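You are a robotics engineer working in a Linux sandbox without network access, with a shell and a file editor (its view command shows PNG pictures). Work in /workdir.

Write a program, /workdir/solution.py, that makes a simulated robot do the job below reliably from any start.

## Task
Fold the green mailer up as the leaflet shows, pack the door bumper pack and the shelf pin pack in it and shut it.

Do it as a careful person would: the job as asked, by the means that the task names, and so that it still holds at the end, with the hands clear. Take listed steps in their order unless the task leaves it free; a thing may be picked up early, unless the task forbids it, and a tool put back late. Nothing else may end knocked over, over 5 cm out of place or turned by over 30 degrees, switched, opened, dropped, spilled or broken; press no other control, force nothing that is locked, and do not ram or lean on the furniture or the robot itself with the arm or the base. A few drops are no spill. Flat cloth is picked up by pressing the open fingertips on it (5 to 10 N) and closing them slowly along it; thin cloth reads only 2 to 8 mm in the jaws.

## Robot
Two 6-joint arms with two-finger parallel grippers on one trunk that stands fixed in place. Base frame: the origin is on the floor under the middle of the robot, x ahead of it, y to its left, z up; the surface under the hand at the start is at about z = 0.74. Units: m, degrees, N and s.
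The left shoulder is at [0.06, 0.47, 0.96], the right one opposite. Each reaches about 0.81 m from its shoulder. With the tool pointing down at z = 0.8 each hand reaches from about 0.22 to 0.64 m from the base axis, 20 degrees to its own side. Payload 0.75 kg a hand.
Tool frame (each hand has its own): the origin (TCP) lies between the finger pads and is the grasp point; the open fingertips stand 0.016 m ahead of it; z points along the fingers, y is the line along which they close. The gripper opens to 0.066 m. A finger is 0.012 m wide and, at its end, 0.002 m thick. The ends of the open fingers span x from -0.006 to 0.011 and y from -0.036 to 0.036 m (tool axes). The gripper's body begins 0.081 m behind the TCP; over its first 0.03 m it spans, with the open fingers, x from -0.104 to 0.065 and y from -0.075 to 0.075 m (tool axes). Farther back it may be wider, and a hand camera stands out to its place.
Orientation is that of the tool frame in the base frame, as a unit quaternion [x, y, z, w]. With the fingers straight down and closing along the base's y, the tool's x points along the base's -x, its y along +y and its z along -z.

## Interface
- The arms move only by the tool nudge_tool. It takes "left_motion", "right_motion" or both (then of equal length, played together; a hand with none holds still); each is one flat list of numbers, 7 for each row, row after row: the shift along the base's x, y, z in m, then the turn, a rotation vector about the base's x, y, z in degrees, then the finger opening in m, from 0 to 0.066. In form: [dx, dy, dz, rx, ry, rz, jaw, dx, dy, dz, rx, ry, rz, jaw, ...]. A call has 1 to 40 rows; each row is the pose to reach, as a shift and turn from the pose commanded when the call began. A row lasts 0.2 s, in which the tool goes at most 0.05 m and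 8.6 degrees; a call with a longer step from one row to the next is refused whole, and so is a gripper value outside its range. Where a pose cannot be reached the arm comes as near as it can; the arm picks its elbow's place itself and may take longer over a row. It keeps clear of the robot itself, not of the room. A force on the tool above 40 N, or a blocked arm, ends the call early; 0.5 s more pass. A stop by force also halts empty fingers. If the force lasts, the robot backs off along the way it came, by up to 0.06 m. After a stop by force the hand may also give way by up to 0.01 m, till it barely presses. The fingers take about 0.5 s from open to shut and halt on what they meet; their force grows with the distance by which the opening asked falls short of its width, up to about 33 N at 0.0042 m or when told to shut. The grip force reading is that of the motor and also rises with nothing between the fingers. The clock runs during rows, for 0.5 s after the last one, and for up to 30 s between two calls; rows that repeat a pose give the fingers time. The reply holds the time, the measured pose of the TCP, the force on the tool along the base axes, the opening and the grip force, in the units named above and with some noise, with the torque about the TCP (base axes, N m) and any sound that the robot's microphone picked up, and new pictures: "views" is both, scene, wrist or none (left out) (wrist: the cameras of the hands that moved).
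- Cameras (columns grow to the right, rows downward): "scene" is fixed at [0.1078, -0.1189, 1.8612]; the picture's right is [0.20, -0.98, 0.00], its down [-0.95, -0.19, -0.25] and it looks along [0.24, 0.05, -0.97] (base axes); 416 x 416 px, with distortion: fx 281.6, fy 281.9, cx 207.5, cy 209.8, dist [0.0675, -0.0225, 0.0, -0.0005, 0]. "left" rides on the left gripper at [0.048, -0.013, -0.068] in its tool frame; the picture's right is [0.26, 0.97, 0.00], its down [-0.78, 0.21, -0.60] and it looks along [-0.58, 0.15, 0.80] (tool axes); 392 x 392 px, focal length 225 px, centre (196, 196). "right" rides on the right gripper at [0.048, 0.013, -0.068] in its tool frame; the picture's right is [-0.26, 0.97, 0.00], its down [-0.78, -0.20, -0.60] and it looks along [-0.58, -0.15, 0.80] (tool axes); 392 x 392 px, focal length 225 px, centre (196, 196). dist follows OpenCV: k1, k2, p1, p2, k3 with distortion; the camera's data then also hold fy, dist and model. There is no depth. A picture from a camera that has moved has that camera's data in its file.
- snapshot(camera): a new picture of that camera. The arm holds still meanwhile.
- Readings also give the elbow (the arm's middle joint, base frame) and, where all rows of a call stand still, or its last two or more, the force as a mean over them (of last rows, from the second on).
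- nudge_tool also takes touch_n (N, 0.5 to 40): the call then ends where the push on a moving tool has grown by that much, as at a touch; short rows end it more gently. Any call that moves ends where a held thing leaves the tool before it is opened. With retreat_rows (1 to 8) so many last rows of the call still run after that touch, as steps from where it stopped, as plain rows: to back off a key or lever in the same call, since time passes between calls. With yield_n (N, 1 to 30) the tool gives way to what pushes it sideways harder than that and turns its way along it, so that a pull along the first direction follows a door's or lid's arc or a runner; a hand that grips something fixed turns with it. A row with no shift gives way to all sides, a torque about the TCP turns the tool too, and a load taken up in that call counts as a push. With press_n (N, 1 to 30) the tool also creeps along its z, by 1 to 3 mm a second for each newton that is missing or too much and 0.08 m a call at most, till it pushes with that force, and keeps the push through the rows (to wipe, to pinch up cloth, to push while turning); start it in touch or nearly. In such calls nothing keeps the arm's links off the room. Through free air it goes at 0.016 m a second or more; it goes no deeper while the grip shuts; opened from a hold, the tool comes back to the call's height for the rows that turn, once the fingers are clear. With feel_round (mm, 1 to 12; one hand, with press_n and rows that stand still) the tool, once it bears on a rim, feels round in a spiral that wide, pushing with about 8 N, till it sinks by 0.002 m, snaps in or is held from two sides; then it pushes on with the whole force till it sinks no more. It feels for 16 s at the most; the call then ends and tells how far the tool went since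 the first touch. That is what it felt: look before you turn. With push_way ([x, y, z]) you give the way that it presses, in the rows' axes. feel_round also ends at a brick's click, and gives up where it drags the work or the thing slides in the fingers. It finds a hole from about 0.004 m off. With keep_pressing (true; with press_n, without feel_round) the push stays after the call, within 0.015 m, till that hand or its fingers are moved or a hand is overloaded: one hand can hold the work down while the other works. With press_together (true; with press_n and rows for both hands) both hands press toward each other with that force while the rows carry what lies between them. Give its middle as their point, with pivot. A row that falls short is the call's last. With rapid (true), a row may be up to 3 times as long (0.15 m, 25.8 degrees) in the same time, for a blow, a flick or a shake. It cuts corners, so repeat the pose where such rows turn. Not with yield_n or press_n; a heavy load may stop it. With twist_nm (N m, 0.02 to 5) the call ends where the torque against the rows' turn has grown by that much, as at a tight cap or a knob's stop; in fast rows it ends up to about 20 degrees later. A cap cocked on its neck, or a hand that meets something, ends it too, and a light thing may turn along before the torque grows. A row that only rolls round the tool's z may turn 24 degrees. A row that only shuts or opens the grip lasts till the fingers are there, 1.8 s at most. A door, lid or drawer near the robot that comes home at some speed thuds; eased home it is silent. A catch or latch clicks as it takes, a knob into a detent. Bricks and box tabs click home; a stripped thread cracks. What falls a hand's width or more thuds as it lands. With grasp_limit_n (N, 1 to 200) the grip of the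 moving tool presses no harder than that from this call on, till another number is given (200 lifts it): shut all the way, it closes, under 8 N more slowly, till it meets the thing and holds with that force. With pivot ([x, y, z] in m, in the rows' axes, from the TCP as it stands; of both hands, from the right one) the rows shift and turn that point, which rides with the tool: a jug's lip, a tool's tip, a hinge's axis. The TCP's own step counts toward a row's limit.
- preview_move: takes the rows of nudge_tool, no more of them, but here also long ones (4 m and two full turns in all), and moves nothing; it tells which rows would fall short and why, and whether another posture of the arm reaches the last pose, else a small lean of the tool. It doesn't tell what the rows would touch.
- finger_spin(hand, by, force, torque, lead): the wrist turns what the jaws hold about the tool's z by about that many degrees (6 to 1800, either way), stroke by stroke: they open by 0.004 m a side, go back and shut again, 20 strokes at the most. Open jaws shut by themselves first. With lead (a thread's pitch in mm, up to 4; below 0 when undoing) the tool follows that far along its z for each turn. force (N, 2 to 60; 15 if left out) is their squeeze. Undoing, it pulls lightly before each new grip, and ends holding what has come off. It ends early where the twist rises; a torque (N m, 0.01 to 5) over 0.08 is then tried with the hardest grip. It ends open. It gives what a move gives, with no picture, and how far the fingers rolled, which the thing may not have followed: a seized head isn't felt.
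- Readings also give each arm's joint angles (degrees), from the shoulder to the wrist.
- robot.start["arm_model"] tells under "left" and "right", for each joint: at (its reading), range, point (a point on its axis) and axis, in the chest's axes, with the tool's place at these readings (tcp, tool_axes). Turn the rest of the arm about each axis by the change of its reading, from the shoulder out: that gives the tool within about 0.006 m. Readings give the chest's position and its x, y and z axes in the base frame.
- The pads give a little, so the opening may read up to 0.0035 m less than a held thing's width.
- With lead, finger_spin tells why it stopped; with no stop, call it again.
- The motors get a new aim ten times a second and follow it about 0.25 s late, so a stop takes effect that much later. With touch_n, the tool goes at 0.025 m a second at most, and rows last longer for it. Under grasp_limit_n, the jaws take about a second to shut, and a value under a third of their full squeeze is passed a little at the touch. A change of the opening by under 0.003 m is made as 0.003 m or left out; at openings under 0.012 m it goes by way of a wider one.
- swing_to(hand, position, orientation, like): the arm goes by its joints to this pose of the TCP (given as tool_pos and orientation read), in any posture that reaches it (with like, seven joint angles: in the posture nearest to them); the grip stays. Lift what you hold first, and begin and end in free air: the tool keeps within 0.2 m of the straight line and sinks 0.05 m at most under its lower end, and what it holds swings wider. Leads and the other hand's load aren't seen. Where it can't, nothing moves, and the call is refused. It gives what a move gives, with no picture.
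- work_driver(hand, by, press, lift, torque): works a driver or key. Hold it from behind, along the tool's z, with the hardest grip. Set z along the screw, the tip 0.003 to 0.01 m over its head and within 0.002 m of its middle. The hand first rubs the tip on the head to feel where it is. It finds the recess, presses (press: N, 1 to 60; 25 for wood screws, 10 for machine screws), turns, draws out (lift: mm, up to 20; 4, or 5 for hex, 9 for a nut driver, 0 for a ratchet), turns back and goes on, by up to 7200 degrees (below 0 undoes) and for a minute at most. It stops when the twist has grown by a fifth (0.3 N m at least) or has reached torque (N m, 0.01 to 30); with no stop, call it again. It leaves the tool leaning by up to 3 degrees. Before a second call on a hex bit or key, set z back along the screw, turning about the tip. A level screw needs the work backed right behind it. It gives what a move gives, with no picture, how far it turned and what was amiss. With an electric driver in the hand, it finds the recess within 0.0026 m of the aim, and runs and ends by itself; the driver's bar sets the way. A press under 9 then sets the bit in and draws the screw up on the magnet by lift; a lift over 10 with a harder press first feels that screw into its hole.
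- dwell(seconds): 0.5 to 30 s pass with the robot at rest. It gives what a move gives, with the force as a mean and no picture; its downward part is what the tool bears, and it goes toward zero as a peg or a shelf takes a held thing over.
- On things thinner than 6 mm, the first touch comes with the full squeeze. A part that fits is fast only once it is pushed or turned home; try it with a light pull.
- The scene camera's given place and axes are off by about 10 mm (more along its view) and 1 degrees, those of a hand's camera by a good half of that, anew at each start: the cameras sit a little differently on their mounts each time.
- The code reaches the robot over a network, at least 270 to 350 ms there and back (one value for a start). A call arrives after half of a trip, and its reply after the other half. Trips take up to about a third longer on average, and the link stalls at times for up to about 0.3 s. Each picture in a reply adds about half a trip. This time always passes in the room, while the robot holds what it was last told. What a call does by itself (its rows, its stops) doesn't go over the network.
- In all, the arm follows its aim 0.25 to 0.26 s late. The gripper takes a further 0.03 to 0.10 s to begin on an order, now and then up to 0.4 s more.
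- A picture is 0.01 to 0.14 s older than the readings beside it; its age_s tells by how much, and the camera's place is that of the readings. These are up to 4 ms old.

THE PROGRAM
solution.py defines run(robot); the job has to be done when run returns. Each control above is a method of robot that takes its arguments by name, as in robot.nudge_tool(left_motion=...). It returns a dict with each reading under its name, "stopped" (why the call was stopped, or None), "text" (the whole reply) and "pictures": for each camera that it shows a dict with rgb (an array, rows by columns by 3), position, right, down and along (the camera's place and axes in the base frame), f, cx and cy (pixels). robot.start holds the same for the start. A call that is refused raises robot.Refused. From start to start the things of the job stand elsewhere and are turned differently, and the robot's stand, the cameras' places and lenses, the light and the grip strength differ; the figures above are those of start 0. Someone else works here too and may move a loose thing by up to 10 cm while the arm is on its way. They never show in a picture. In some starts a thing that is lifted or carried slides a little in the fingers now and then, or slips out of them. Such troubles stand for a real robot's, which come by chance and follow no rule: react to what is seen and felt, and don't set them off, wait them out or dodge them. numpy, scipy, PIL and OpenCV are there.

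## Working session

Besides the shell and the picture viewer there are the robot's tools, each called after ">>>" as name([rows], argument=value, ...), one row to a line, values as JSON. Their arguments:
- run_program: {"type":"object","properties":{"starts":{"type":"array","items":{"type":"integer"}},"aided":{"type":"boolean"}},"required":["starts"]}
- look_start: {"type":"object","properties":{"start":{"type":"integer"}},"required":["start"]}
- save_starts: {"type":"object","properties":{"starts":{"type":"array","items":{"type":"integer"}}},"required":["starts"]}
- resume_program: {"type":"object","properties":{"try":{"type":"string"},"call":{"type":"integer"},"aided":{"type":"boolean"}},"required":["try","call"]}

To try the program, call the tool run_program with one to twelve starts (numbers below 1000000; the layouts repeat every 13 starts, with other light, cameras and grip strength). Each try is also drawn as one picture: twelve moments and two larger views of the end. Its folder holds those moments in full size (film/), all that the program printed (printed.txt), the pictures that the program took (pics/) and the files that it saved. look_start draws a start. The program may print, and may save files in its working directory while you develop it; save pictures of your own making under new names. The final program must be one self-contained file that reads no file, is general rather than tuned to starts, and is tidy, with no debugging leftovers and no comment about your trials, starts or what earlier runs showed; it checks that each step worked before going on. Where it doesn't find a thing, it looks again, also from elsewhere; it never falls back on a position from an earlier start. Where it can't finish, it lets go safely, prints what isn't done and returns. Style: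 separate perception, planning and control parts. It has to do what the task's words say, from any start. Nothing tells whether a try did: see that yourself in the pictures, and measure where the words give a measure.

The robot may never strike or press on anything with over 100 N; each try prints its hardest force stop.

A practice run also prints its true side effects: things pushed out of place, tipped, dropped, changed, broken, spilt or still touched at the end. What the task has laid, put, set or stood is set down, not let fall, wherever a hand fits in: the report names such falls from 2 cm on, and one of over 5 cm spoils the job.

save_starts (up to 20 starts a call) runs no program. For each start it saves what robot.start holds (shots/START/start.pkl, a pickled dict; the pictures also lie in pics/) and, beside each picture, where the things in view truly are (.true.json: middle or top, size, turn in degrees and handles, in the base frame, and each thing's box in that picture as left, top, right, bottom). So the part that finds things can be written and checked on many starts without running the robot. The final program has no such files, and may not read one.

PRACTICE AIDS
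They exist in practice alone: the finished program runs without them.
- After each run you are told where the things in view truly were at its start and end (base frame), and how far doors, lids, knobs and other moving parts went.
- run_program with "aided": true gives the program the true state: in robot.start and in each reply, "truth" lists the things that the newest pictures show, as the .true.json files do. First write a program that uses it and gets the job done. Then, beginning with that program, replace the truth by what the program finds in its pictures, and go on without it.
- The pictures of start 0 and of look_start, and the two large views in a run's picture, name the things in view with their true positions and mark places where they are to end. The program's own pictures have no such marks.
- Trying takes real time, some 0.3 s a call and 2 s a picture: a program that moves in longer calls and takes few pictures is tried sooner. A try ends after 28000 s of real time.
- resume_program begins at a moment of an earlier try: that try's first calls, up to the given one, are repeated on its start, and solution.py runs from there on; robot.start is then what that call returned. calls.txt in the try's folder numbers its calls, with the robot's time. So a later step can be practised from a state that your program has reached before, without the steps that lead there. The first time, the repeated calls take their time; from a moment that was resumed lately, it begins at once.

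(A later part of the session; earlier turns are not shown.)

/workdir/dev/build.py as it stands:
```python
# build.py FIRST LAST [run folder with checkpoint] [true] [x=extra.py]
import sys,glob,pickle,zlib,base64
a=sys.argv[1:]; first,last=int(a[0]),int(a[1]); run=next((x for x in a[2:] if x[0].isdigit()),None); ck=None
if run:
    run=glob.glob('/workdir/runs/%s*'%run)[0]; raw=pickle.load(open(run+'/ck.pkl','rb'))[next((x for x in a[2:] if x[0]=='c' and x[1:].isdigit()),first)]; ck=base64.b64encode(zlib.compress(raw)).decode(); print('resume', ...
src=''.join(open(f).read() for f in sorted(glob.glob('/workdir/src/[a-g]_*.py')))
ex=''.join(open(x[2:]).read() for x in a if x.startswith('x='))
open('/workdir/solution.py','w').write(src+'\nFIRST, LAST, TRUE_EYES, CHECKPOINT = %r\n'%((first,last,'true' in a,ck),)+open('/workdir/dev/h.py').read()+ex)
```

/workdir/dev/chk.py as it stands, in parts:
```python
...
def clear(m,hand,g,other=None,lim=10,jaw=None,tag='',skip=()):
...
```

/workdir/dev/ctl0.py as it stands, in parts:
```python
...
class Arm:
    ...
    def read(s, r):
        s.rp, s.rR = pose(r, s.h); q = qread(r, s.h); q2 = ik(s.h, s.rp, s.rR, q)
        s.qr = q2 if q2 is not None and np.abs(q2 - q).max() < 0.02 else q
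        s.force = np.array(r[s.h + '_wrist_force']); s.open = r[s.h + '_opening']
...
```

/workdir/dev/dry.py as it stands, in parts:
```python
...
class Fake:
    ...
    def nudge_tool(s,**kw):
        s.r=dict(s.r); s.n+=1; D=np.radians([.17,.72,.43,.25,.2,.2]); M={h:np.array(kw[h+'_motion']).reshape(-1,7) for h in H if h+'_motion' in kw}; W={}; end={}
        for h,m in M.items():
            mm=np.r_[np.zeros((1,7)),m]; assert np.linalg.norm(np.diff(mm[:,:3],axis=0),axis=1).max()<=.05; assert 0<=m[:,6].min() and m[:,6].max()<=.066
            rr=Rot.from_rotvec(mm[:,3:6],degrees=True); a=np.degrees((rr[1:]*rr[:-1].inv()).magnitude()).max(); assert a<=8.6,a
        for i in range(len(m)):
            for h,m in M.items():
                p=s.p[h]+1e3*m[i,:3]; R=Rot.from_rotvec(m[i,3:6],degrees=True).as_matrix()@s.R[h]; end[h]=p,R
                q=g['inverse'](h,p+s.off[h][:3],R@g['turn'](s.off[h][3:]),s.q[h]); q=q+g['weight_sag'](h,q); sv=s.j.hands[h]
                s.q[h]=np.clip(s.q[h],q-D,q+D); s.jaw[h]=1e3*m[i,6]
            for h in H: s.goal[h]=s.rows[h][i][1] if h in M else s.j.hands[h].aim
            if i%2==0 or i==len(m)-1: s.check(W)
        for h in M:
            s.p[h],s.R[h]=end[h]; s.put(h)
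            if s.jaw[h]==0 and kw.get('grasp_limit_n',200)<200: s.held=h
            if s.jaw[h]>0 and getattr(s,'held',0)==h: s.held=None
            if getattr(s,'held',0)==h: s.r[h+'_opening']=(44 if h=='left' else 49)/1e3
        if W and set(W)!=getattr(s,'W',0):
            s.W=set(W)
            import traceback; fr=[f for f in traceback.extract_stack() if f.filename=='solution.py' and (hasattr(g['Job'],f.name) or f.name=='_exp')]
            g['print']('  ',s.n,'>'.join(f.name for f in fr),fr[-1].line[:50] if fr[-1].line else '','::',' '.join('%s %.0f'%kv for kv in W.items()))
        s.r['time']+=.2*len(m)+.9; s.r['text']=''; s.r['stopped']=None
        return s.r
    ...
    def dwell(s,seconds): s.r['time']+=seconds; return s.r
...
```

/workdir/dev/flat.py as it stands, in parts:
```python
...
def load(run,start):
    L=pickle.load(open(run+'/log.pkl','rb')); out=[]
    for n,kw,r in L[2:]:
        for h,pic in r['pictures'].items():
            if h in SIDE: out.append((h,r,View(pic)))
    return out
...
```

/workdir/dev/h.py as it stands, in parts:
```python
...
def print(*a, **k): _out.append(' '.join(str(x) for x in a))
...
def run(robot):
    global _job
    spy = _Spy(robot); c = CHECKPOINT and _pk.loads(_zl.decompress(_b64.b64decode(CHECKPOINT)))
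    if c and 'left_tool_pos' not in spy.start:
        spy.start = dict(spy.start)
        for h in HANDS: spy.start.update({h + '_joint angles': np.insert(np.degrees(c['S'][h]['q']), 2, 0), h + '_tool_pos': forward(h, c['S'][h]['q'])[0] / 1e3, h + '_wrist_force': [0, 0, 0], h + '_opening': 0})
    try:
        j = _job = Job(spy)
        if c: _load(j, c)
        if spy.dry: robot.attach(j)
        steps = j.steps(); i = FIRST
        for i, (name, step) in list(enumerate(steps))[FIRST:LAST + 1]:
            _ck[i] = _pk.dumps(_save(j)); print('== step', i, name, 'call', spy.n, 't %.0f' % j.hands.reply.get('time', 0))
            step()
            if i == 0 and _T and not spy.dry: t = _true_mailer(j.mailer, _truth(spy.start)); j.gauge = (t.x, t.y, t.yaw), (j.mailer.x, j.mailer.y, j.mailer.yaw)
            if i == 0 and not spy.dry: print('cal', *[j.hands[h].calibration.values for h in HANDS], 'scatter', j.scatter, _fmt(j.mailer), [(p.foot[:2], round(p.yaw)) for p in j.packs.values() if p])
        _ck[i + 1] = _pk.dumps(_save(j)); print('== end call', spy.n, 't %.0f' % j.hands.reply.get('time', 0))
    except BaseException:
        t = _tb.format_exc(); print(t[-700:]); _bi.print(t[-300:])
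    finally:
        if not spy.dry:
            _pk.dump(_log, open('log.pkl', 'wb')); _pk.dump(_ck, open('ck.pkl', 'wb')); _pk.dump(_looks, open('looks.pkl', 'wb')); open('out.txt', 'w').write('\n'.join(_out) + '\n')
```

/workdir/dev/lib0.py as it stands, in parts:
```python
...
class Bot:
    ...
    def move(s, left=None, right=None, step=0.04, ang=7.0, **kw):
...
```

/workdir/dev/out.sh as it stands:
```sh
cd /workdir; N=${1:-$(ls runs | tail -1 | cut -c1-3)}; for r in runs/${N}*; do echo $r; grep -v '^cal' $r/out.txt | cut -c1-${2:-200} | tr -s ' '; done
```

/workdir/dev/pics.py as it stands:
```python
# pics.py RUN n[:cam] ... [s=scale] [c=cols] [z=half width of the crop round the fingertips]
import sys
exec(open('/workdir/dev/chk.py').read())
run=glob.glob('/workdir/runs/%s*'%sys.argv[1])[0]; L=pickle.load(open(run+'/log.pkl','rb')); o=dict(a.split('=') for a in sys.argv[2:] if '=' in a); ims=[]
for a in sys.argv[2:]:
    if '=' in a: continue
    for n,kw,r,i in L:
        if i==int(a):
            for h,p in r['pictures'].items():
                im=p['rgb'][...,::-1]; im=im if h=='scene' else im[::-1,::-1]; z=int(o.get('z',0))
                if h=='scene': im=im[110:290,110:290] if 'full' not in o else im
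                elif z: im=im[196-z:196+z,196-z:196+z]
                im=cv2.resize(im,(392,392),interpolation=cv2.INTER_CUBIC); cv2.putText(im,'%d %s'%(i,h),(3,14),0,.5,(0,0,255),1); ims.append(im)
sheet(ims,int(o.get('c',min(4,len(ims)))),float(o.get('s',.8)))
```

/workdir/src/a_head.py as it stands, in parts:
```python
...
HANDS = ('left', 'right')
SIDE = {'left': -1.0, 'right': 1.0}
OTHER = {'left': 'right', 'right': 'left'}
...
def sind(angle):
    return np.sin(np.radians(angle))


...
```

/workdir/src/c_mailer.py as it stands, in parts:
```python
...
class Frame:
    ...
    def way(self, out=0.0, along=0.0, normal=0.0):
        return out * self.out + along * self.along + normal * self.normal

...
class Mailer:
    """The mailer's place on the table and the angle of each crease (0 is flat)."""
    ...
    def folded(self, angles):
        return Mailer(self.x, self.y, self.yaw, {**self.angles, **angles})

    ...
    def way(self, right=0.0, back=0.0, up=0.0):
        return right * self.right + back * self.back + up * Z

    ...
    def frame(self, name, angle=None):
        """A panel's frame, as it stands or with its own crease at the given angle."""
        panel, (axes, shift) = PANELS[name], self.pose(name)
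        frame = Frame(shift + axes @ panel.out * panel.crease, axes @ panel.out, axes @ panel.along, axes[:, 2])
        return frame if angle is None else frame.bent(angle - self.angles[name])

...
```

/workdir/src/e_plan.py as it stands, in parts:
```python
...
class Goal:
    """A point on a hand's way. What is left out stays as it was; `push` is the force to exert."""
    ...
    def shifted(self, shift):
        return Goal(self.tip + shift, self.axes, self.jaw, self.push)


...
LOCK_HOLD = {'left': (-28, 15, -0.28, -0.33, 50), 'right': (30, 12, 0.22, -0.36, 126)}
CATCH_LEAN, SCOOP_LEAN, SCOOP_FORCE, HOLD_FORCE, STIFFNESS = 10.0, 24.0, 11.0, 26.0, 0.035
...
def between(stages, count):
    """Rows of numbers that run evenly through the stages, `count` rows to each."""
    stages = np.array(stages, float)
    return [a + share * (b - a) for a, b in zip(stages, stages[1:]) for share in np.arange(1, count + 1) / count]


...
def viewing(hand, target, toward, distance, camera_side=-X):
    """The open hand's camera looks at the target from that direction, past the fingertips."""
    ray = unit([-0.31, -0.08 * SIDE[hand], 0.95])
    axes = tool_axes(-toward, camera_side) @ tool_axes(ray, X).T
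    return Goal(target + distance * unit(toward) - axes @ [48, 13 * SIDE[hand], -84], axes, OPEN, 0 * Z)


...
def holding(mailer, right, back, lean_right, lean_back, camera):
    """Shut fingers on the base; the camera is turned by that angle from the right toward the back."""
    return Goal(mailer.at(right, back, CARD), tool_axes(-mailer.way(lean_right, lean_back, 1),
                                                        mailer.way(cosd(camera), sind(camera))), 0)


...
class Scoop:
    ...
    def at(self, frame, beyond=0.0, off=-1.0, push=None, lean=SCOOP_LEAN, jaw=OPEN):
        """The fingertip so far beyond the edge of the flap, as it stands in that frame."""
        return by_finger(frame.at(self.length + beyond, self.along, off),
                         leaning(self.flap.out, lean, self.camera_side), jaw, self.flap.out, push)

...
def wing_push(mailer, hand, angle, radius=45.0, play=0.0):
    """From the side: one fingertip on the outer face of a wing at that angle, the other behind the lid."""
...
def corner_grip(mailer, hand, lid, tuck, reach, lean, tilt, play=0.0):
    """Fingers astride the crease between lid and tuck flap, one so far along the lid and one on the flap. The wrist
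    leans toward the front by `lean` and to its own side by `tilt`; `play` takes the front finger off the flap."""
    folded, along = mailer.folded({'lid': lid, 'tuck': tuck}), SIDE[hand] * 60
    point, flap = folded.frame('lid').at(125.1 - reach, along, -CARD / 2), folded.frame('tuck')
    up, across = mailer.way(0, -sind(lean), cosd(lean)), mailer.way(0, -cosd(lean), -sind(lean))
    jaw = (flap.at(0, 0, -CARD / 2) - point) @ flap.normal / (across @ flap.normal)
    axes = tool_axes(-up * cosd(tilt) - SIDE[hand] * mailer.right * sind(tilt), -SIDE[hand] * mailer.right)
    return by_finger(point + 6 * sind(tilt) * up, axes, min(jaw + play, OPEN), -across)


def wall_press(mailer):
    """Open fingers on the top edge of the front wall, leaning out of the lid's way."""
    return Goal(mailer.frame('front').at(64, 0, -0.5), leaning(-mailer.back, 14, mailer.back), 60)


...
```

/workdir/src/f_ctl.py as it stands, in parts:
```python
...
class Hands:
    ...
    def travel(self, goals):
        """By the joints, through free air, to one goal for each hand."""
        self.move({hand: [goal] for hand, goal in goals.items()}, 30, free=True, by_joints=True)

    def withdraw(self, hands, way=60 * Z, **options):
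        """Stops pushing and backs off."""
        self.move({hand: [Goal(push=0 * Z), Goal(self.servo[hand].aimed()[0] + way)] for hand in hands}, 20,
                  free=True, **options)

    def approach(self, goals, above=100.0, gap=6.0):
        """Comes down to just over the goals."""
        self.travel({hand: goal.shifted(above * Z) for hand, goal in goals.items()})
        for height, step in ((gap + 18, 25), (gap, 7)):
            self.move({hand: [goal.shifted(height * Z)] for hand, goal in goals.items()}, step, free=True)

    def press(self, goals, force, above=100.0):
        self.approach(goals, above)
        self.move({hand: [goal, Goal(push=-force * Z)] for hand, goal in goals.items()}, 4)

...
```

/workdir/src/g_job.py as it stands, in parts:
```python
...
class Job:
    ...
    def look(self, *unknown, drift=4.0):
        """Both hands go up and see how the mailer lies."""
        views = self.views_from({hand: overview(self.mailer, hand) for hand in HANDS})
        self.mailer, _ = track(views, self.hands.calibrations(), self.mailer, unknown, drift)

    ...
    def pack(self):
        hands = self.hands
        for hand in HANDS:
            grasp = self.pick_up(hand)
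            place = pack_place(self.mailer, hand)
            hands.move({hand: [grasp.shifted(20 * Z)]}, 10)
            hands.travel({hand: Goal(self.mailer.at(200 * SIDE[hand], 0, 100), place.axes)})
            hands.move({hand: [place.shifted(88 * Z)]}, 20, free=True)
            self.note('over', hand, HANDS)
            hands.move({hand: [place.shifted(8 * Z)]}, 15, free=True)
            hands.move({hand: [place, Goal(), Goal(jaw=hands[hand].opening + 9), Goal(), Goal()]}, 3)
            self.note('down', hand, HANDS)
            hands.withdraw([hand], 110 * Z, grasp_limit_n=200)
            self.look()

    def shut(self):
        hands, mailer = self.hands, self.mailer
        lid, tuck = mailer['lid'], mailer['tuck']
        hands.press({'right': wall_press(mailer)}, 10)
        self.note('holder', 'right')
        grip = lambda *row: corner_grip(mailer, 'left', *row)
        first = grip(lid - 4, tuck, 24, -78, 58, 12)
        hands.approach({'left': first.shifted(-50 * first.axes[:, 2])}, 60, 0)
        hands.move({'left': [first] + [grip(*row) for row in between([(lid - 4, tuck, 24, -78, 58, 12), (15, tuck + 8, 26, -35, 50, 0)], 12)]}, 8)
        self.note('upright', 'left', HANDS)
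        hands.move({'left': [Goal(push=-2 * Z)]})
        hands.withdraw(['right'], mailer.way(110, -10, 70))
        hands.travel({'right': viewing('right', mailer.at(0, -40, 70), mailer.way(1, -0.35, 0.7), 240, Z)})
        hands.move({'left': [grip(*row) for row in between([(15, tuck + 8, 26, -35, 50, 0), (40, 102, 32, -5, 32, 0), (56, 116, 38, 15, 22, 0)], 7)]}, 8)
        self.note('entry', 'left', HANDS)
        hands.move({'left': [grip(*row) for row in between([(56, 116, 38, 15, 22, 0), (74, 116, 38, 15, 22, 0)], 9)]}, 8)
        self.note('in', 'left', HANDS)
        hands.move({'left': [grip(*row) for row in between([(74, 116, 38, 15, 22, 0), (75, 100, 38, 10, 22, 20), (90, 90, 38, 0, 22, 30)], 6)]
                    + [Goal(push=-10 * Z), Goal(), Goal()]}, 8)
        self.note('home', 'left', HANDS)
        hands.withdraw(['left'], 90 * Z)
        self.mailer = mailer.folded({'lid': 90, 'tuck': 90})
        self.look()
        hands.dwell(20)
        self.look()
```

```bash
cd /workdir; sed -i 's/assert np.linalg.norm(np.diff(mm\[:,:3\],axis=0),axis=1).max()<=.05; assert 0<=m\[:,6\].min() and m\[:,6\].max()<=.066/dd=np.linalg.norm(np.diff(mm[:,:3],axis=0),axis=1).max(); assert dd<=.05,dd; assert 0<=m[:,6].min() and m[:,6].max()<=.066,m[:,6]/' dev/dry.py; sed -i 's/print(t\[-700:\]); _bi.print(t\[-300:\])/print(" < ".join(l.strip().split("line ")[-1] for l in t.splitlines() if l.strip().startswith("File"))[-300:], t.splitlines()[-1])/' dev/h.py;  python3 dev/build.py 10 13 043 true; python3 dev/dry.py 4 | tail -3
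```

```text
resume 043_start4 call 338
== step 12 pack call 391 t 184
1371, in run < 1268, in pack < 904, in move < 23, in play < 959, in _play < 1318, in g < 48, in nudge_tool AssertionError: [0.1 0.1 0.1 0.1 0.1 0.1 0.1]
dry 55 calls 214 s
```

```bash
cd /workdir; sed -i 's/hands.move({hand: \[grasp.shifted(20 \* Z)\]}, 10)/hands.move({hand: [Goal(grasp.tip + 20 * Z)]}, 10)/' src/g_job.py;  python3 dev/build.py 10 13 043 true; python3 dev/dry.py 4 | tail -22
```

```text
resume 043_start4 call 338
== step 10 fold the tuck flap call 338 t 0
   9 tuck hands.move({'left': [tuck_pinch(mailer, 'left', st :: l.tip/tuck -1
   10 tuck hands.move({'left': [tuck_pinch(mailer, 'left', an :: l.tip/tuck -1 l.fing/tuck 0 l.fing/lw 1 l.carr/lw -1
   11 tuck hands.move({'left': [tuck_pinch(mailer, 'left', 10 :: l.carr/lw -0 l.fing/lw -1
== step 11 fold the wings call 355 t 62
   23 wings hands.move({hand: way[:len(way) // 2]}, 8) :: l.tip/lw -0
   24 wings hands.move({hand: way[len(way) // 2:]}, 8) :: l.tip/lid -1 l.fing/lw 1 l.cam/lw 3
   25 wings hands.move({hand: [wing_push(mailer, hand, angle,  :: l.cam/lw 8
   38 wings hands.move({hand: way[:len(way) // 2]}, 8) :: r.fing/rw 2 r.tip/rw -1
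   39 wings hands.move({hand: way[len(way) // 2:]}, 8) :: r.carr/rw 3 r.tip/lid -1
   40 wings hands.move({hand: [wing_push(mailer, hand, angle,  :: r.carr/rw 7
== step 12 pack call 391 t 184
   68 pack hands.move({hand: [place, Goal(), Goal(jaw=hands[h :: r.carr/rt 10 r.carr/ri 10
== step 13 shut call 423 t 270
   75 shut hands.press({'right': wall_press(mailer)}, 10) :: r.tip/front -0
   77 shut hands.approach({'left': first.shifted(-50 * first. :: r.tip/front -0 l/roll 15
1371, in run < 1280, in shut < 926, in approach < 894, in move < 879, in path Trouble: the left hand cannot reach [522. 118. 933.]
dry 77 calls 300 s
```

```bash
cd /workdir; python3 - <<'E'
s=open('src/e_plan.py').read()
s=s.replace("sind(tilt), -SIDE[hand] * mailer.right)","sind(tilt), SIDE[hand] * mailer.right)")
open('src/e_plan.py','w').write(s)
s=open('src/g_job.py').read()
s=s.replace("hands.approach({'left': first.shifted(-50 * first.axes[:, 2])}, 60, 0)","hands.approach({'left': first.shifted(-70 * mailer.right)}, 40, 0)").replace("24, -78, 58, 12","20, -88, 62, 12").replace("(15, tuck + 8, 26, -35, 50, 0)","(15, tuck + 8, 26, -32, 50, 0)")
open('src/g_job.py','w').write(s)
E
python3 dev/build.py 10 13 043 true; python3 dev/dry.py 4 | tail -14
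```

```text
resume 043_start4 call 338
   11 tuck hands.move({'left': [tuck_pinch(mailer, 'left', 10 :: l.carr/lw -0 l.fing/lw -1
== step 11 fold the wings call 355 t 62
   23 wings hands.move({hand: way[:len(way) // 2]}, 8) :: l.tip/lw -0
   24 wings hands.move({hand: way[len(way) // 2:]}, 8) :: l.tip/lid -1 l.fing/lw 1 l.cam/lw 3
   25 wings hands.move({hand: [wing_push(mailer, hand, angle,  :: l.cam/lw 8
   38 wings hands.move({hand: way[:len(way) // 2]}, 8) :: r.fing/rw 2 r.tip/rw -1
   39 wings hands.move({hand: way[len(way) // 2:]}, 8) :: r.carr/rw 3 r.tip/lid -1
   40 wings hands.move({hand: [wing_push(mailer, hand, angle,  :: r.carr/rw 7
== step 12 pack call 391 t 184
   68 pack hands.move({hand: [place, Goal(), Goal(jaw=hands[h :: r.carr/rt 10 r.carr/ri 10
== step 13 shut call 423 t 270
   75 shut hands.press({'right': wall_press(mailer)}, 10) :: r.tip/front -0
1371, in run < 1281, in shut < 894, in move < 879, in path Trouble: the left hand cannot reach [506.  75. 906.]
dry 79 calls 300 s
```

```bash
cd /workdir; cat > /tmp/t.py <<'E'
exec(open('dev/chk.py').read())
m=Mailer(363,15,-90,{'front':91,'back':89,'lid':-39,'tuck':75,'left wing':88,'right wing':88,**{h+k:v for h in HANDS for k,v in ((' outer',90),(' top',81),(' inner',99),(' front ear',90),(' back ear',90))}})
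for lid,t,reach,lean,tilt,play in ((-43,75,20,-88,62,12),(-43,75,20,-88,70,12),(-43,75,20,-88,76,12),(-35,75,20,-80,70,12),(-20,76,25,-65,65,8),(0,76,25,-50,58,8),(15,83,26,-32,50,0),(40,102,32,-5,32,0),(56,116,38,15,22,0),(74,116,38,15,22,0),(90,90,38,0,22,30)):
    g=corner_grip(m,'left',lid,t,reach,lean,tilt,play); k=m.folded({'lid':lid,'tuck':t})
    clear(k,'left',g,wall_press(m) if lid<20 else None,tag='close %d jaw %.0f'%(lid,g.jaw))
    if lid<20: clear(k,'right',wall_press(m),lim=30)
E
python3 /tmp/t.py
```

```text
close -43 jaw 54 l r587 UNREACHABLE [ 21  69  40  87  97 -22] 
 r r523  [  69   43   72  -15   61 -104] 
close -43 jaw 54 l r557  [ 20  61  58  90  89 -31] fing+/lid 2
 r r523  [  69   43   72  -15   61 -104] 
close -43 jaw 54 l r535  [ 20  57  67  93  84 -36] fing+/lid 1; fing+/left wing 3
 r r523  [  69   43   72  -15   61 -104] 
close -35 jaw 54 l r541  [ 21  55  65  88  87 -40] fing+/lid 2
 r r523  [  69   43   72  -15   61 -104] 
close -20 jaw 59 l r520  [ 23  48  73  81  85 -53] fing+/lid 3
 r r523  [  69   43   72  -15   61 -104] 
close 0 jaw 52 l r496  [ 25  39  82  73  80 -65] 
 r r523  [  69   43   72  -15   61 -104] 
close 15 jaw 43 l r470  [ 30  31  90  63  70 -75] 
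 r r523  [  69   43   72  -15   61 -104] cam/tuck 6
close 40 jaw 40 l r429  [ 42  20 101  38  46 -70] 
close 56 jaw 40 l r397  [ 54  18 110   3  26 -41] 
close 74 jaw 37 l r386  [ 56  20 112   2  22 -39] fing-/lid 3; fing-/tuck 2
close 90 jaw 66 l r403  [ 52  24 108  25  33 -58] 
```

```bash
cd /workdir; sed -i 's/20, -88, 62, 12/20, -86, 72, 12/g; s/(15, tuck + 8, 26, -32, 50, 0)/(10, tuck + 8, 26, -38, 52, 0)/g' src/g_job.py; sed -i 's/leaning(-mailer.back, 14, mailer.back), 60/leaning(-mailer.back, 17, mailer.back), 60/' src/e_plan.py; python3 dev/build.py 10 13 043 true; python3 dev/dry.py 4 | tail -10
```

```text
resume 043_start4 call 338
   39 wings hands.move({hand: way[len(way) // 2:]}, 8) :: r.carr/rw 3 r.tip/lid -1
   40 wings hands.move({hand: [wing_push(mailer, hand, angle,  :: r.carr/rw 7
== step 12 pack call 391 t 184
   68 pack hands.move({hand: [place, Goal(), Goal(jaw=hands[h :: r.carr/rt 10 r.carr/ri 10
== step 13 shut call 423 t 270
   75 shut hands.press({'right': wall_press(mailer)}, 10) :: r.tip/front -0
   80 shut hands.move({'left': [first] + [grip(*row) for row  :: r.tip/front -0 l.tip/lid -1 l.tip/tuck -1 l.fing/lw -1 l.fing/lid -0 l.fing/tuck -1
   81 shut hands.move({'left': [Goal(push=-2 * Z)]}) :: r.tip/front -0
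1371, in run < 1285, in shut < 915, in travel < 894, in move < 879, in path Trouble: the right hand cannot reach [ 275. -108.  873.]
dry 82 calls 311 s
```

>>> resume_program(try="043_start4", call=338, aided=true)

```text
start 4: the program ran to its end; ended at 1252 s after 123 calls; force stops 0; side effects: spares lid is still touched; spares flap is still touched; picture: runs/044_start4/film.png
truly, at the start (base frame, m): green mailer middle [0.334, 0.038, 0.741], turned -94.0 degrees; door bumper pack middle [0.454, -0.21, 0.749], turned 110.0 degrees; green mailer inside top [0.338, 0.038, 0.743], turned -94.0 degrees; shelf pin pack middle [0.48, 0.357, 0.749], turned -172.0 degrees; green mailer right outer wall middle [0.323, -0.097, 0.741], turned to 0.0 degrees (shut 90.0, open 0.0); green mailer right wall top middle [0.321, -0.131, 0.741], turned to 0.0 degrees (shut 90.0, open 0.0); green mailer right back ear middle [0.418, -0.098, 0.741], turned to 0.0 degrees (shut 90.0, open 0.0); green mailer right inner wall middle [0.318, -0.166, 0.741], turned to 0.0 degrees (shut 90.0, open 0.0); green mailer right front ear middle [0.23, -0.083, 0.741], turned to -0.0 degrees (shut 90.0, open 0.0); green mailer back wall middle [0.429, 0.031, 0.741], turned to -0.0 degrees (shut 90.0, open 0.0); green mailer front wall middle [0.239, 0.045, 0.741], turned to 0.0 degrees (shut 90.0, open 0.0); green mailer left wall top middle [0.347, 0.207, 0.741], turned to 0.0 degrees (shut 90.0, open 0.0); green mailer right lid wing middle [0.515, -0.092, 0.741], turned to 0.0 degrees (shut 90.0, open 0.0); green mailer left inner wall middle [0.349, 0.241, 0.741], turned to 0.0 degrees (shut 90.0, open 0.0); green mailer left outer wall middle [0.344,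 0.173, 0.741], turned to 0.0 degrees (shut 90.0, open 0.0); green mailer lid middle [0.523, 0.023, 0.741], turned to -0.0 degrees (shut 90.0, open 0.0)
truly, at the end (base frame, m): green mailer middle [0.362, 0.019, 0.741], turned -89.0 degrees; door bumper pack middle [0.368, -0.015, 0.752], turned -179.0 degrees; green mailer inside top [0.366, 0.019, 0.743], turned -89.0 degrees; shelf pin pack middle [0.368, 0.053, 0.752], turned 1.0 degrees; green mailer left lid wing middle [0.391, 0.119, 0.864], turned to 71.9 degrees (shut 90.0, open 0.0); green mailer tuck flap middle [0.378, 0.02, 0.925], turned to 86.4 degrees (shut 90.0, open 0.0); green mailer lid middle [0.415, 0.02, 0.866], turned to 7.2 degrees (shut 90.0, open 0.0); green mailer right lid wing middle [0.395, -0.079, 0.864], turned to 72.4 degrees (shut 90.0, open 0.0); green mailer right wall top middle [0.364, -0.081, 0.805], turned to 81.2 degrees (shut 90.0, open 0.0); green mailer left wall top middle [0.36, 0.119, 0.805], turned to 81.2 degrees (shut 90.0, open 0.0); green mailer right inner wall middle [0.364, -0.077, 0.775], turned to 98.1 degrees (shut 90.0, open 0.0); green mailer right outer wall middle [0.364, -0.084, 0.773], turned to 89.6 degrees (shut 90.0, open 0.0); green mailer front wall middle [0.298, 0.018, 0.773], turned to 90.5 degrees (shut 90.0, open 0.0); green mailer left inner wall middle [0.36, 0.116, 0.775], turned to 98.0 degrees (shut 90.0, open 0.0); green mailer back wall middle [0.425, 0.02, 0.773], turned to 91.2 degrees (shut 90.0, open 0.0); green mailer left front ear middle [0.325, 0.119, 0.771], turned to 89.6 degrees (shut 90.0, open 0.0)
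truly, parts that move: green mailer right outer wall turns from 90 (shut) to 0 (open) degrees: 0 at the start, 0 to 90.4 on the way, 89.6 at the end; green mailer right wall top turns from 90 (shut) to 0 (open) degrees: 0 at the start, 0 to 97.8 on the way, 81.2 at the end; green mailer right back ear turns from 90 (shut) to 0 (open) degrees: 0 at the start, 0 to 92.7 on the way, 89.6 at the end; green mailer right inner wall turns from 90 (shut) to 0 (open) degrees: 0 at the start, 0 to 110.3 on the way, 98.1 at the end; green mailer right front ear turns from 90 (shut) to 0 (open) degrees: -0 at the start, -0 to 91.2 on the way, 89.6 at the end; green mailer back wall turns from 90 (shut) to 0 (open) degrees: -0 at the start, -0 to 91.2 on the way, 91.2 at the end; green mailer front wall turns from 90 (shut) to 0 (open) degrees: 0 at the start, 0 to 92.1 on the way, 90.5 at the end; green mailer left wall top turns from 90 (shut) to 0 (open) degrees: 0 at the start, 0 to 98.1 on the way, 81.2 at the end
```

```bash
cd /workdir; sh dev/out.sh "" 230
```

```text
runs/044_start4
== step 10 fold the tuck flap call 338 t 922
347 before @364 15 -89.8 front=91 back=89 lbe=90 lo=89.6 li=98.1 lw=8 rfe=90 rbe=90 ro=89.6 rt=81.2 ri=98.1 | miss [0. 0. 0.] F [-1.3 -3.2 2.3] op 44.0
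350 pinched @364 15 -90.0 front=91 back=89 lid=-40 lbe=90 li=98.1 lw=8 rfe=90 rbe=90 ro=89.6 rt=81.2 ri=98.1 | miss [-0.3 1.4 -0.6] F [-2.4 -3.3 2. ] op 1.8
354 held @364 15 -90.0 front=91 back=89 lid=-39 tuck=127 lbe=90 li=98.1 lw=-18 rfe=90 rbe=90 ro=89.6 rt=81.2 ri=98.1 | miss [-0.5 -0. 1.4] F [-0.9 -0.5 3. ] op 1.8
360 TRUE @364 15 -89.8 front=91 back=89 lid=-39 tuck=75 lfe=90 lbe=90 lo=89.6 lt=81.2 li=98.1 lw=-4 rfe=90 rbe=90 ro=89.6 rt=81.2 ri=98.1
== step 11 fold the wings call 360 t 988
369 before @364 15 -89.8 front=91 back=89 lid=-39 lbe=90 lo=89.6 li=98.0 lw=-4 rfe=90 rbe=90 ro=89.6 rt=81.2 ri=98.1 | miss [0. 0. 0.] F [-0.7 -2.6 1.3] op 12.1
372 half @364 15 -90.0 front=91 back=90 lid=-28 lbe=90 lt=81.2 li=98.0 lw=41 rfe=90 rbe=90 ro=89.6 rt=81.2 ri=98.1 | miss [-3.5 1.2 -0.5] F [-3.5 -1.9 1.1] op 50.8
376 held @364 15 -90.0 front=91 back=90 lid=-40 tuck=75 lbe=90 lt=81.2 lw=151 rfe=90 rbe=90 ro=89.6 rt=81.2 ri=98.1 | miss [ 1.7 -1.4 1.6] F [-1.9 -2.2 2.4] op 25.5
383 TRUE @364 15 -90.0 front=91 back=90 lid=-41 tuck=75 lfe=90 lbe=90 lo=89.6 lt=81.2 li=98.0 lw=72 rfe=90 rbe=90 ro=89.6 rt=81.2 ri=98.1
392 before @364 15 -90.0 front=91 back=90 lid=-41 lfe=90 lbe=90 lo=89.6 lt=81.2 li=98.0 rbe=90 ro=89.6 ri=98.1 | miss [0. 0. 0.] F [ 1.2 -3.3 1.5] op 12.1
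395 half @365 15 -89.4 front=91 back=90 lid=-24 lfe=90 lbe=90 lo=89.6 lt=81.2 li=98.0 rbe=90 rt=81.2 ri=98.1 rw=37 | miss [ 5.2 2.8 -0.7] F [ 4.7 -1.8 1.5] op 52.4
399 held @365 15 -89.4 front=91 back=90 lid=-39 tuck=74 lfe=90 lbe=90 lo=89.6 lt=81.2 li=98.0 rbe=90 rt=81.2 rw=152 | miss [-2.2 -0.4 3.8] F [ 4.6 -0.9 1.2] op 25.1
406 TRUE @365 15 -89.5 front=91 back=90 lid=-41 tuck=74 lfe=90 lbe=90 lo=89.6 lt=81.2 li=98.0 lw=72 rfe=90 rbe=90 ro=89.6 rt=81.2 ri=98.1 rw=72
== step 12 pack call 406 t 1117
418 over @365 15 -89.5 front=91 back=90 lid=-41 tuck=74 lfe=90 lbe=90 lo=89.6 lt=81.2 li=98.0 lw=72 rt=81.2 ri=98.1 | miss [0. 0. 0.] F [-3.3 -2.2 -0.5] op 44.0
422 down @365 15 -89.5 front=91 back=90 lid=-41 lfe=90 lbe=90 lo=89.6 lt=81.2 li=98.0 rfe=90 rbe=90 ro=89.6 ri=98.1 | miss [0.7 0.6 0.4] F [-1. -1.7 1.2] op 53.0
426 TRUE @365 15 -89.5 front=91 back=90 lid=-41 tuck=74 lfe=90 lbe=90 lo=89.6 lt=81.2 li=98.0 lw=72 rfe=90 rbe=90 ro=89.6 rt=81.2 ri=98.1 rw=72
438 over @365 15 -89.5 front=91 back=90 lid=-41 tuck=74 lt=81.2 li=98.0 rfe=90 rbe=90 ro=89.6 rt=81.2 ri=98.1 rw=72 | miss [0. 0. 0.] F [ 5.1 -2. -0.9] op 48.8
442 down @365 15 -89.5 front=91 back=90 lid=-41 lfe=90 lbe=90 lo=89.6 li=98.0 rfe=90 rbe=90 ro=89.6 rt=81.2 ri=98.1 | miss [-1.1 1.9 1.1] F [-1.4 1. 1.6] op 57.9
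446 TRUE @365 15 -89.5 front=91 back=90 lid=-41 tuck=74 lfe=90 lbe=90 lo=89.6 lt=81.2 li=98.0 lw=72 rfe=90 rbe=90 ro=89.6 rt=81.2 ri=98.1 rw=72
== step 13 shut call 446 t 1209
452 holder @365 15 -89.5 front=91 back=90 lfe=90 lbe=90 lo=89.6 lt=81.2 li=98.0 rfe=90 rbe=90 ro=89.6 rt=81.2 ri=98.1 | miss [0. 0.8 0.5] F [ 0.3 0.2 11.4] op 59.6
459 upright @365 15 -89.4 front=90 lid=7 tuck=86 lfe=90 lo=89.6 lt=81.2 li=98.0 lw=72 rfe=90 ro=89.6 rt=81.2 ri=98.1 | miss [-0.1 3.6 2.7] F [1.3 4.8 1.1] op 40.9
1371, in run < 1285, in shut < 915, in travel < 894, in move < 879, in path <run_path>.Trouble: the right hand cannot reach [ 277. -108. 873.]
```

```bash
cd /workdir
cat > dev/e19.py <<'E'

def _exp(self):
    hands, mailer = self.hands, self.mailer
    tuck = mailer['tuck']; grip = lambda *row: corner_grip(mailer, 'left', *row)
    hands.move({'left': [Goal(push=-2 * Z)]})
    hands.withdraw(['right'], mailer.way(110, -10, 70))
    hands.travel({'right': viewing('right', mailer.at(40, 0, 80), mailer.way(1, -0.1, 0.9), 230)})
    self.note('free', 'left', HANDS)
    rows = between([(10, tuck + 8, 26, -38, 52, 0), (40, 102, 32, -5, 32, 0), (56, 116, 38, 15, 22, 0)], 9)
    for part in (rows[:3], rows[3:6], rows[6:9], rows[9:]):
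        hands.move({'left': [grip(*row) for row in part]}, 8)
        self.note('lid %.0f' % part[-1][0], 'left', HANDS)
    hands.move({'left': [grip(*row) for row in between([(56, 116, 38, 15, 22, 0), (74, 116, 38, 15, 22, 0)], 9)]}, 8)
    self.note('in', 'left', HANDS)
    hands.move({'left': [grip(*row) for row in between([(74, 116, 38, 15, 22, 0), (75, 100, 38, 10, 22, 20), (90, 90, 38, 0, 22, 30)], 6)]
                + [Goal(push=-10 * Z), Goal(), Goal()]}, 8)
    self.note('home', 'left', HANDS)
    hands.withdraw(['left'], 90 * Z)
    self.mailer = mailer.folded({'lid': 90, 'tuck': 90})
    self.look()
    hands.dwell(20)
    self.look()
Job._exp = _exp
Job.steps = lambda self: [('exp', self._exp)] * 20
E
python3 dev/build.py 13 13 044 c459 true x=dev/e19.py; python3 dev/dry.py 4 | tail -10
```

```text
resume 044_start4 call 459
== step 13 exp call 459 t 0
   1 _exp hands.move({'left': [Goal(push=-2 * Z)]}) :: r.tip/front -0
== end call 476 t 55
dry 12 calls 55 s
```

>>> resume_program(try="044_start4", call=459, aided=true)

```text
start 4: the program ran to its end; ended at 1274 s after 18 calls; force stops 0; side effects: spares lid is still touched; spares flap is still touched; picture: runs/045_start4/film.png
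truly, at the start (base frame, m): green mailer middle [0.334, 0.038, 0.741], turned -94.0 degrees; door bumper pack middle [0.454, -0.21, 0.749], turned 110.0 degrees; green mailer inside top [0.338, 0.038, 0.743], turned -94.0 degrees; shelf pin pack middle [0.48, 0.357, 0.749], turned -172.0 degrees; green mailer right outer wall middle [0.323, -0.097, 0.741], turned to 0.0 degrees (shut 90.0, open 0.0); green mailer right wall top middle [0.321, -0.131, 0.741], turned to 0.0 degrees (shut 90.0, open 0.0); green mailer right back ear middle [0.418, -0.098, 0.741], turned to 0.0 degrees (shut 90.0, open 0.0); green mailer right inner wall middle [0.318, -0.166, 0.741], turned to 0.0 degrees (shut 90.0, open 0.0); green mailer right front ear middle [0.23, -0.083, 0.741], turned to -0.0 degrees (shut 90.0, open 0.0); green mailer back wall middle [0.429, 0.031, 0.741], turned to -0.0 degrees (shut 90.0, open 0.0); green mailer front wall middle [0.239, 0.045, 0.741], turned to 0.0 degrees (shut 90.0, open 0.0); green mailer left wall top middle [0.347, 0.207, 0.741], turned to 0.0 degrees (shut 90.0, open 0.0); green mailer right lid wing middle [0.515, -0.092, 0.741], turned to 0.0 degrees (shut 90.0, open 0.0); green mailer left inner wall middle [0.349, 0.241, 0.741], turned to 0.0 degrees (shut 90.0, open 0.0); green mailer left outer wall middle [0.344, 0.173, 0.741], turned to 0.0 degrees (shut 90.0, open 0.0); green mailer lid middle [0.523, 0.023, 0.741], turned to -0.0 degrees (shut 90.0, open 0.0)
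truly, at the end (base frame, m): green mailer middle [0.355, 0.021, 0.742], turned -87.0 degrees; door bumper pack middle [0.363, -0.013, 0.752], turned -176.0 degrees; green mailer left lid wing middle [0.345, 0.113, 0.815], turned to 88.3 degrees (shut 90.0, open 0.0); green mailer tuck flap middle [0.315, 0.019, 0.837], turned to 131.8 degrees (shut 90.0, open 0.0); green mailer left wall top middle [0.349, 0.121, 0.805], turned to 83.6 degrees (shut 90.0, open 0.0); green mailer lid middle [0.363, 0.021, 0.835], turned to 60.1 degrees (shut 90.0, open 0.0); green mailer left inner wall middle [0.349, 0.117, 0.774], turned to 95.7 degrees (shut 90.0, open 0.0); green mailer front wall middle [0.291, 0.017, 0.773], turned to 90.5 degrees (shut 90.0, open 0.0); green mailer right lid wing middle [0.356, -0.072, 0.815], turned to 88.0 degrees (shut 90.0, open 0.0); green mailer right wall top middle [0.361, -0.079, 0.804], turned to 94.9 degrees (shut 90.0, open 0.0); green mailer back wall middle [0.418, 0.025, 0.773], turned to 91.2 degrees (shut 90.0, open 0.0); green mailer right outer wall middle [0.361, -0.082, 0.773], turned to 89.6 degrees (shut 90.0, open 0.0); green mailer right inner wall middle [0.36, -0.076, 0.773], turned to 85.4 degrees (shut 90.0, open 0.0); mailer leaflet middle [0.674, -0.296, 0.873], turned -100.0 degrees
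truly, parts that move: green mailer right outer wall turns from 90 (shut) to 0 (open) degrees: 0 at the start, 0 to 89.6 on the way, 89.6 at the end; green mailer right wall top turns from 90 (shut) to 0 (open) degrees: 0 at the start, 0 to 94.9 on the way, 94.9 at the end; green mailer right back ear turns from 90 (shut) to 0 (open) degrees: 0 at the start, 0 to 0 on the way, 0 at the end; green mailer right inner wall turns from 90 (shut) to 0 (open) degrees: 0 at the start, 0 to 98.1 on the way, 85.4 at the end; green mailer right front ear turns from 90 (shut) to 0 (open) degrees: -0 at the start, -0 to 89.6 on the way, 89.6 at the end; green mailer back wall turns from 90 (shut) to 0 (open) degrees: -0 at the start, -0 to 91.2 on the way, 91.2 at the end; green mailer front wall turns from 90 (shut) to 0 (open) degrees: 0 at the start, 0 to 90.8 on the way, 90.5 at the end; green mailer left wall top turns from 90 (shut) to 0 (open) degrees: 0 at the start, 0 to 83.6 on the way, 83.6 at the end
```

```bash
cd /workdir; sh dev/out.sh "" 250 | sed -E 's/ (l|r)(fe|be|o|t|i)=[0-9.]+//g'
```

```text
runs/045_start4
== step 13 exp call 459 t 1247
464 free @365 15 -89.5 front=90 back=91 lid=8 tuck=86 lw=72 rw=72 | miss [0. 2.3 1.9] F [-0.3 1.1 3.4] op 40.9
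467 lid 20 @365 15 -89.5 front=90 back=91 lid=17 tuck=97 lw=73 rw=73 | miss [1. 3. 0.9] F [2.3 4.2 2.7] op 40.7
470 lid 30 @360 16 -87.7 back=91 lid=19 tuck=108 lw=76 rw=76 | miss [0.1 8.3 7.3] F [2.2 5.1 5. ] op 40.5
473 lid 40 @357 16 -87.4 front=90 back=91 lid=25 tuck=120 lw=82 rw=81 | miss [0.9 9.7 9.3] F [0.6 4.2 6.8] op 39.8
476 lid 56 @358 16 -87.2 front=90 back=91 lid=52 tuck=128 lw=88 rw=88 | miss [ 4.5 -1.7 0.7] F [-1.4 -2. 6.5] op 40.3
1371, in run < 1392, in _exp < 904, in move < 968, in _play <run_path>.Trouble: the move was cut short: stopped in row 4 (left hand): the held thing left the tool; the commanded pose is now the measured one
```

```bash
cd /workdir; python3 dev/pics.py 045 466 469 472 475 467 470 473 476 c=4 s=0.9; python3 - <<'E'
import pickle
L=pickle.load(open('runs/045_start4/log.pkl','rb'))
print(L[-1][2]['text'][:600])
for n,kw,r,i in L:
    T={t['name'].replace('green mailer ',''):t for t in r.get('truth') or []}
    if 'pictures' in r and r['pictures']: print(i,{k:T[k].get('now',T[k].get('tilt')) for k in T if 'top' in k or 'inner' in k or k=='green mailer'}, T.get('green mailer',{}).get('centre'))
E
```

```text
time: 1273.4
left_tool_pos: [0.3268, 0.0841, 0.8519]
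left_orientation: [0.695, 0.687, -0.044, 0.208]
left_wrist_force: [0.0, 0.2, 1.9]
left_ft_torque: [-0.03, 0.01, 0.02]
left_opening: 0.0383
left_grip_force: 3.0
left_joint angles: [55.0, 19.1, 0.0, 110.3, 2.0, 26.1, -37.4]
left_elbow: [0.1491, 0.344, 1.2241]
right_tool_pos: [0.3855, -0.1411, 0.9178]
right_orientation: [-0.048, 0.881, 0.459, -0.101]
right_wrist_force: [-0.7, -0.2, 0.5]
right_ft_torque: [0.05, 0.02, 0.0]
right_opening: 0.066
right_grip_force: 0.0
right_joint angles: [24.6, 22.6, 0.0, 105.3, 66.3, 63.6, -20.3]
right_elbow: [0.21
0 {'green mailer': 0, 'right wall top': 81.2, 'left wall top': 81.2, 'right inner wall': 98.1, 'left inner wall': 98.0} [0.362, 0.019, 0.741]
463 {'green mailer': 0, 'right wall top': 81.2, 'left wall top': 81.2, 'right inner wall': 98.1, 'left inner wall': 98.0} [0.362, 0.019, 0.741]
464 {'green mailer': 0, 'right wall top': 81.2, 'left wall top': 81.2, 'right inner wall': 98.1, 'left inner wall': 98.0} [0.362, 0.019, 0.741]
466 {'green mailer': 0, 'left wall top': 81.2, 'right wall top': 81.2, 'left inner wall': 98.0, 'right inner wall': 98.1} [0.362, 0.019, 0.741]
467 {'green mailer': 0, 'left wall top': 81.2, 'right wall top': 81.2, 'left inner wall': 98.0, 'right inner wall': 98.1} [0.362, 0.019, 0.741]
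469 {'green mailer': 0, 'left wall top': 81.4, 'right wall top': 81.3, 'left inner wall': 97.9, 'right inner wall': 98.0} [0.357, 0.02, 0.741]
470 {'green mailer': 0, 'left wall top': 81.4, 'right wall top': 81.3, 'left inner wall': 97.9, 'right inner wall': 98.0} [0.357, 0.02, 0.741]
472 {'green mailer': 0, 'left wall top': 83.0, 'right wall top': 83.2, 'left inner wall': 96.3, 'right inner wall': 96.1} [0.354, 0.021, 0.741]
473 {'green mailer': 0, 'left wall top': 83.0, 'right wall top': 83.2, 'left inner wall': 96.3, 'right inner wall': 96.1} [0.354, 0.021, 0.741]
475 {'green mailer': 0, 'left wall top': 83.6, 'left inner wall': 95.7, 'right wall top': 94.9, 'right inner wall': 85.4} [0.355, 0.02, 0.742]
476 {'green mailer': 0, 'left wall top': 83.6, 'left inner wall': 95.7, 'right wall top': 94.9, 'right inner wall': 85.4} [0.355, 0.02, 0.742]
```

View /workdir/v/m.png

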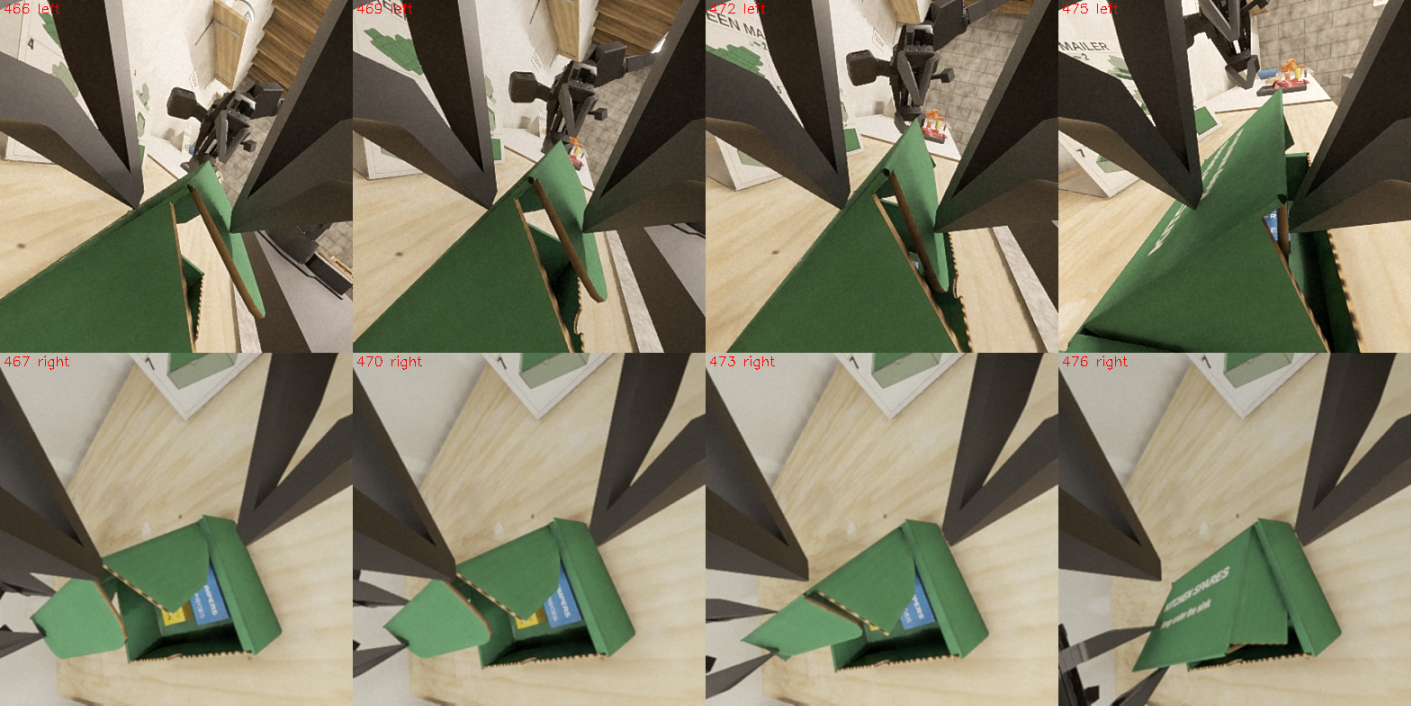

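```bash
cd /workdir
cat > dev/e20.py <<'E'

def _exp(self):
    hands = self.hands
    for hand, top in zip(HANDS, (180, 166)):
        hands.press({OTHER[hand]: holding(self.mailer, *LOCK_HOLD[OTHER[hand]])}, HOLD_FORCE)
        mailer = self.mailer
        way = [wing_push(mailer, hand, angle) for angle in np.r_[50:150:8, 150]]
        hands.approach({hand: way[0].shifted(35 * SIDE[hand] * mailer.right)}, 80, 0)
        hands.move({hand: way}, 8)
        last = wing_push(mailer, hand, 166)
        if top == 180:
            flat = mailer.frame(hand + ' wing', 0)
            hands.move({hand: [Goal(last.tip - 4 * flat.normal, jaw=0, push=0 * Z)] + [Goal()] * 7}, 8, grasp_limit_n=14)
        else:
            hands.move({hand: [last, Goal(), Goal()]}, 8)
        hands.dwell(6)
        self.note('held', hand, HANDS)
        hands.move({hand: [wing_push(mailer, hand, angle, play=4) for angle in (150, 135, 120, 105, 90)]}, 10, grasp_limit_n=200)
        self.note('90', hand, HANDS)
        hands.move({hand: [wing_push(mailer, hand, 75, play=4)]}, 10)
        hands.withdraw([hand], 75 * SIDE[hand] * mailer.right)
        hands.withdraw(HANDS, 90 * Z)
        self.look()
Job._exp = _exp
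Job.steps = lambda self: [('exp', self._exp)] * 20
E
python3 dev/build.py 12 12 044 true x=dev/e20.py; python3 dev/dry.py 4 | tail -10
```

```text
resume 044_start4 call 406
   9 _exp hands.move({hand: way}, 8) :: l.tip/lw -1 l.fing/lw -0 l.tip/lid -1
   10 _exp hands.move({hand: [Goal(last.tip - 4 * flat.normal :: l.fing/lid -1 l.fing/lw -1
   11 _exp hands.move({hand: [wing_push(mailer, hand, angle,  :: l.fing/lw -1
   12 _exp hands.move({hand: [wing_push(mailer, hand, 75, pla :: l.tip/lw -1
   25 _exp hands.move({hand: way}, 8) :: r.tip/rw -1 r.fing/rw -1 r.tip/lid -1
   26 _exp hands.move({hand: [last, Goal(), Goal()]}, 8) :: r.tip/lid -1 r.fing/rw 1
   27 _exp hands.move({hand: [wing_push(mailer, hand, angle,  :: r.fing/rw -1
   28 _exp hands.move({hand: [wing_push(mailer, hand, 75, pla :: r.tip/rw -1
== end call 444 t 123
dry 32 calls 123 s
```

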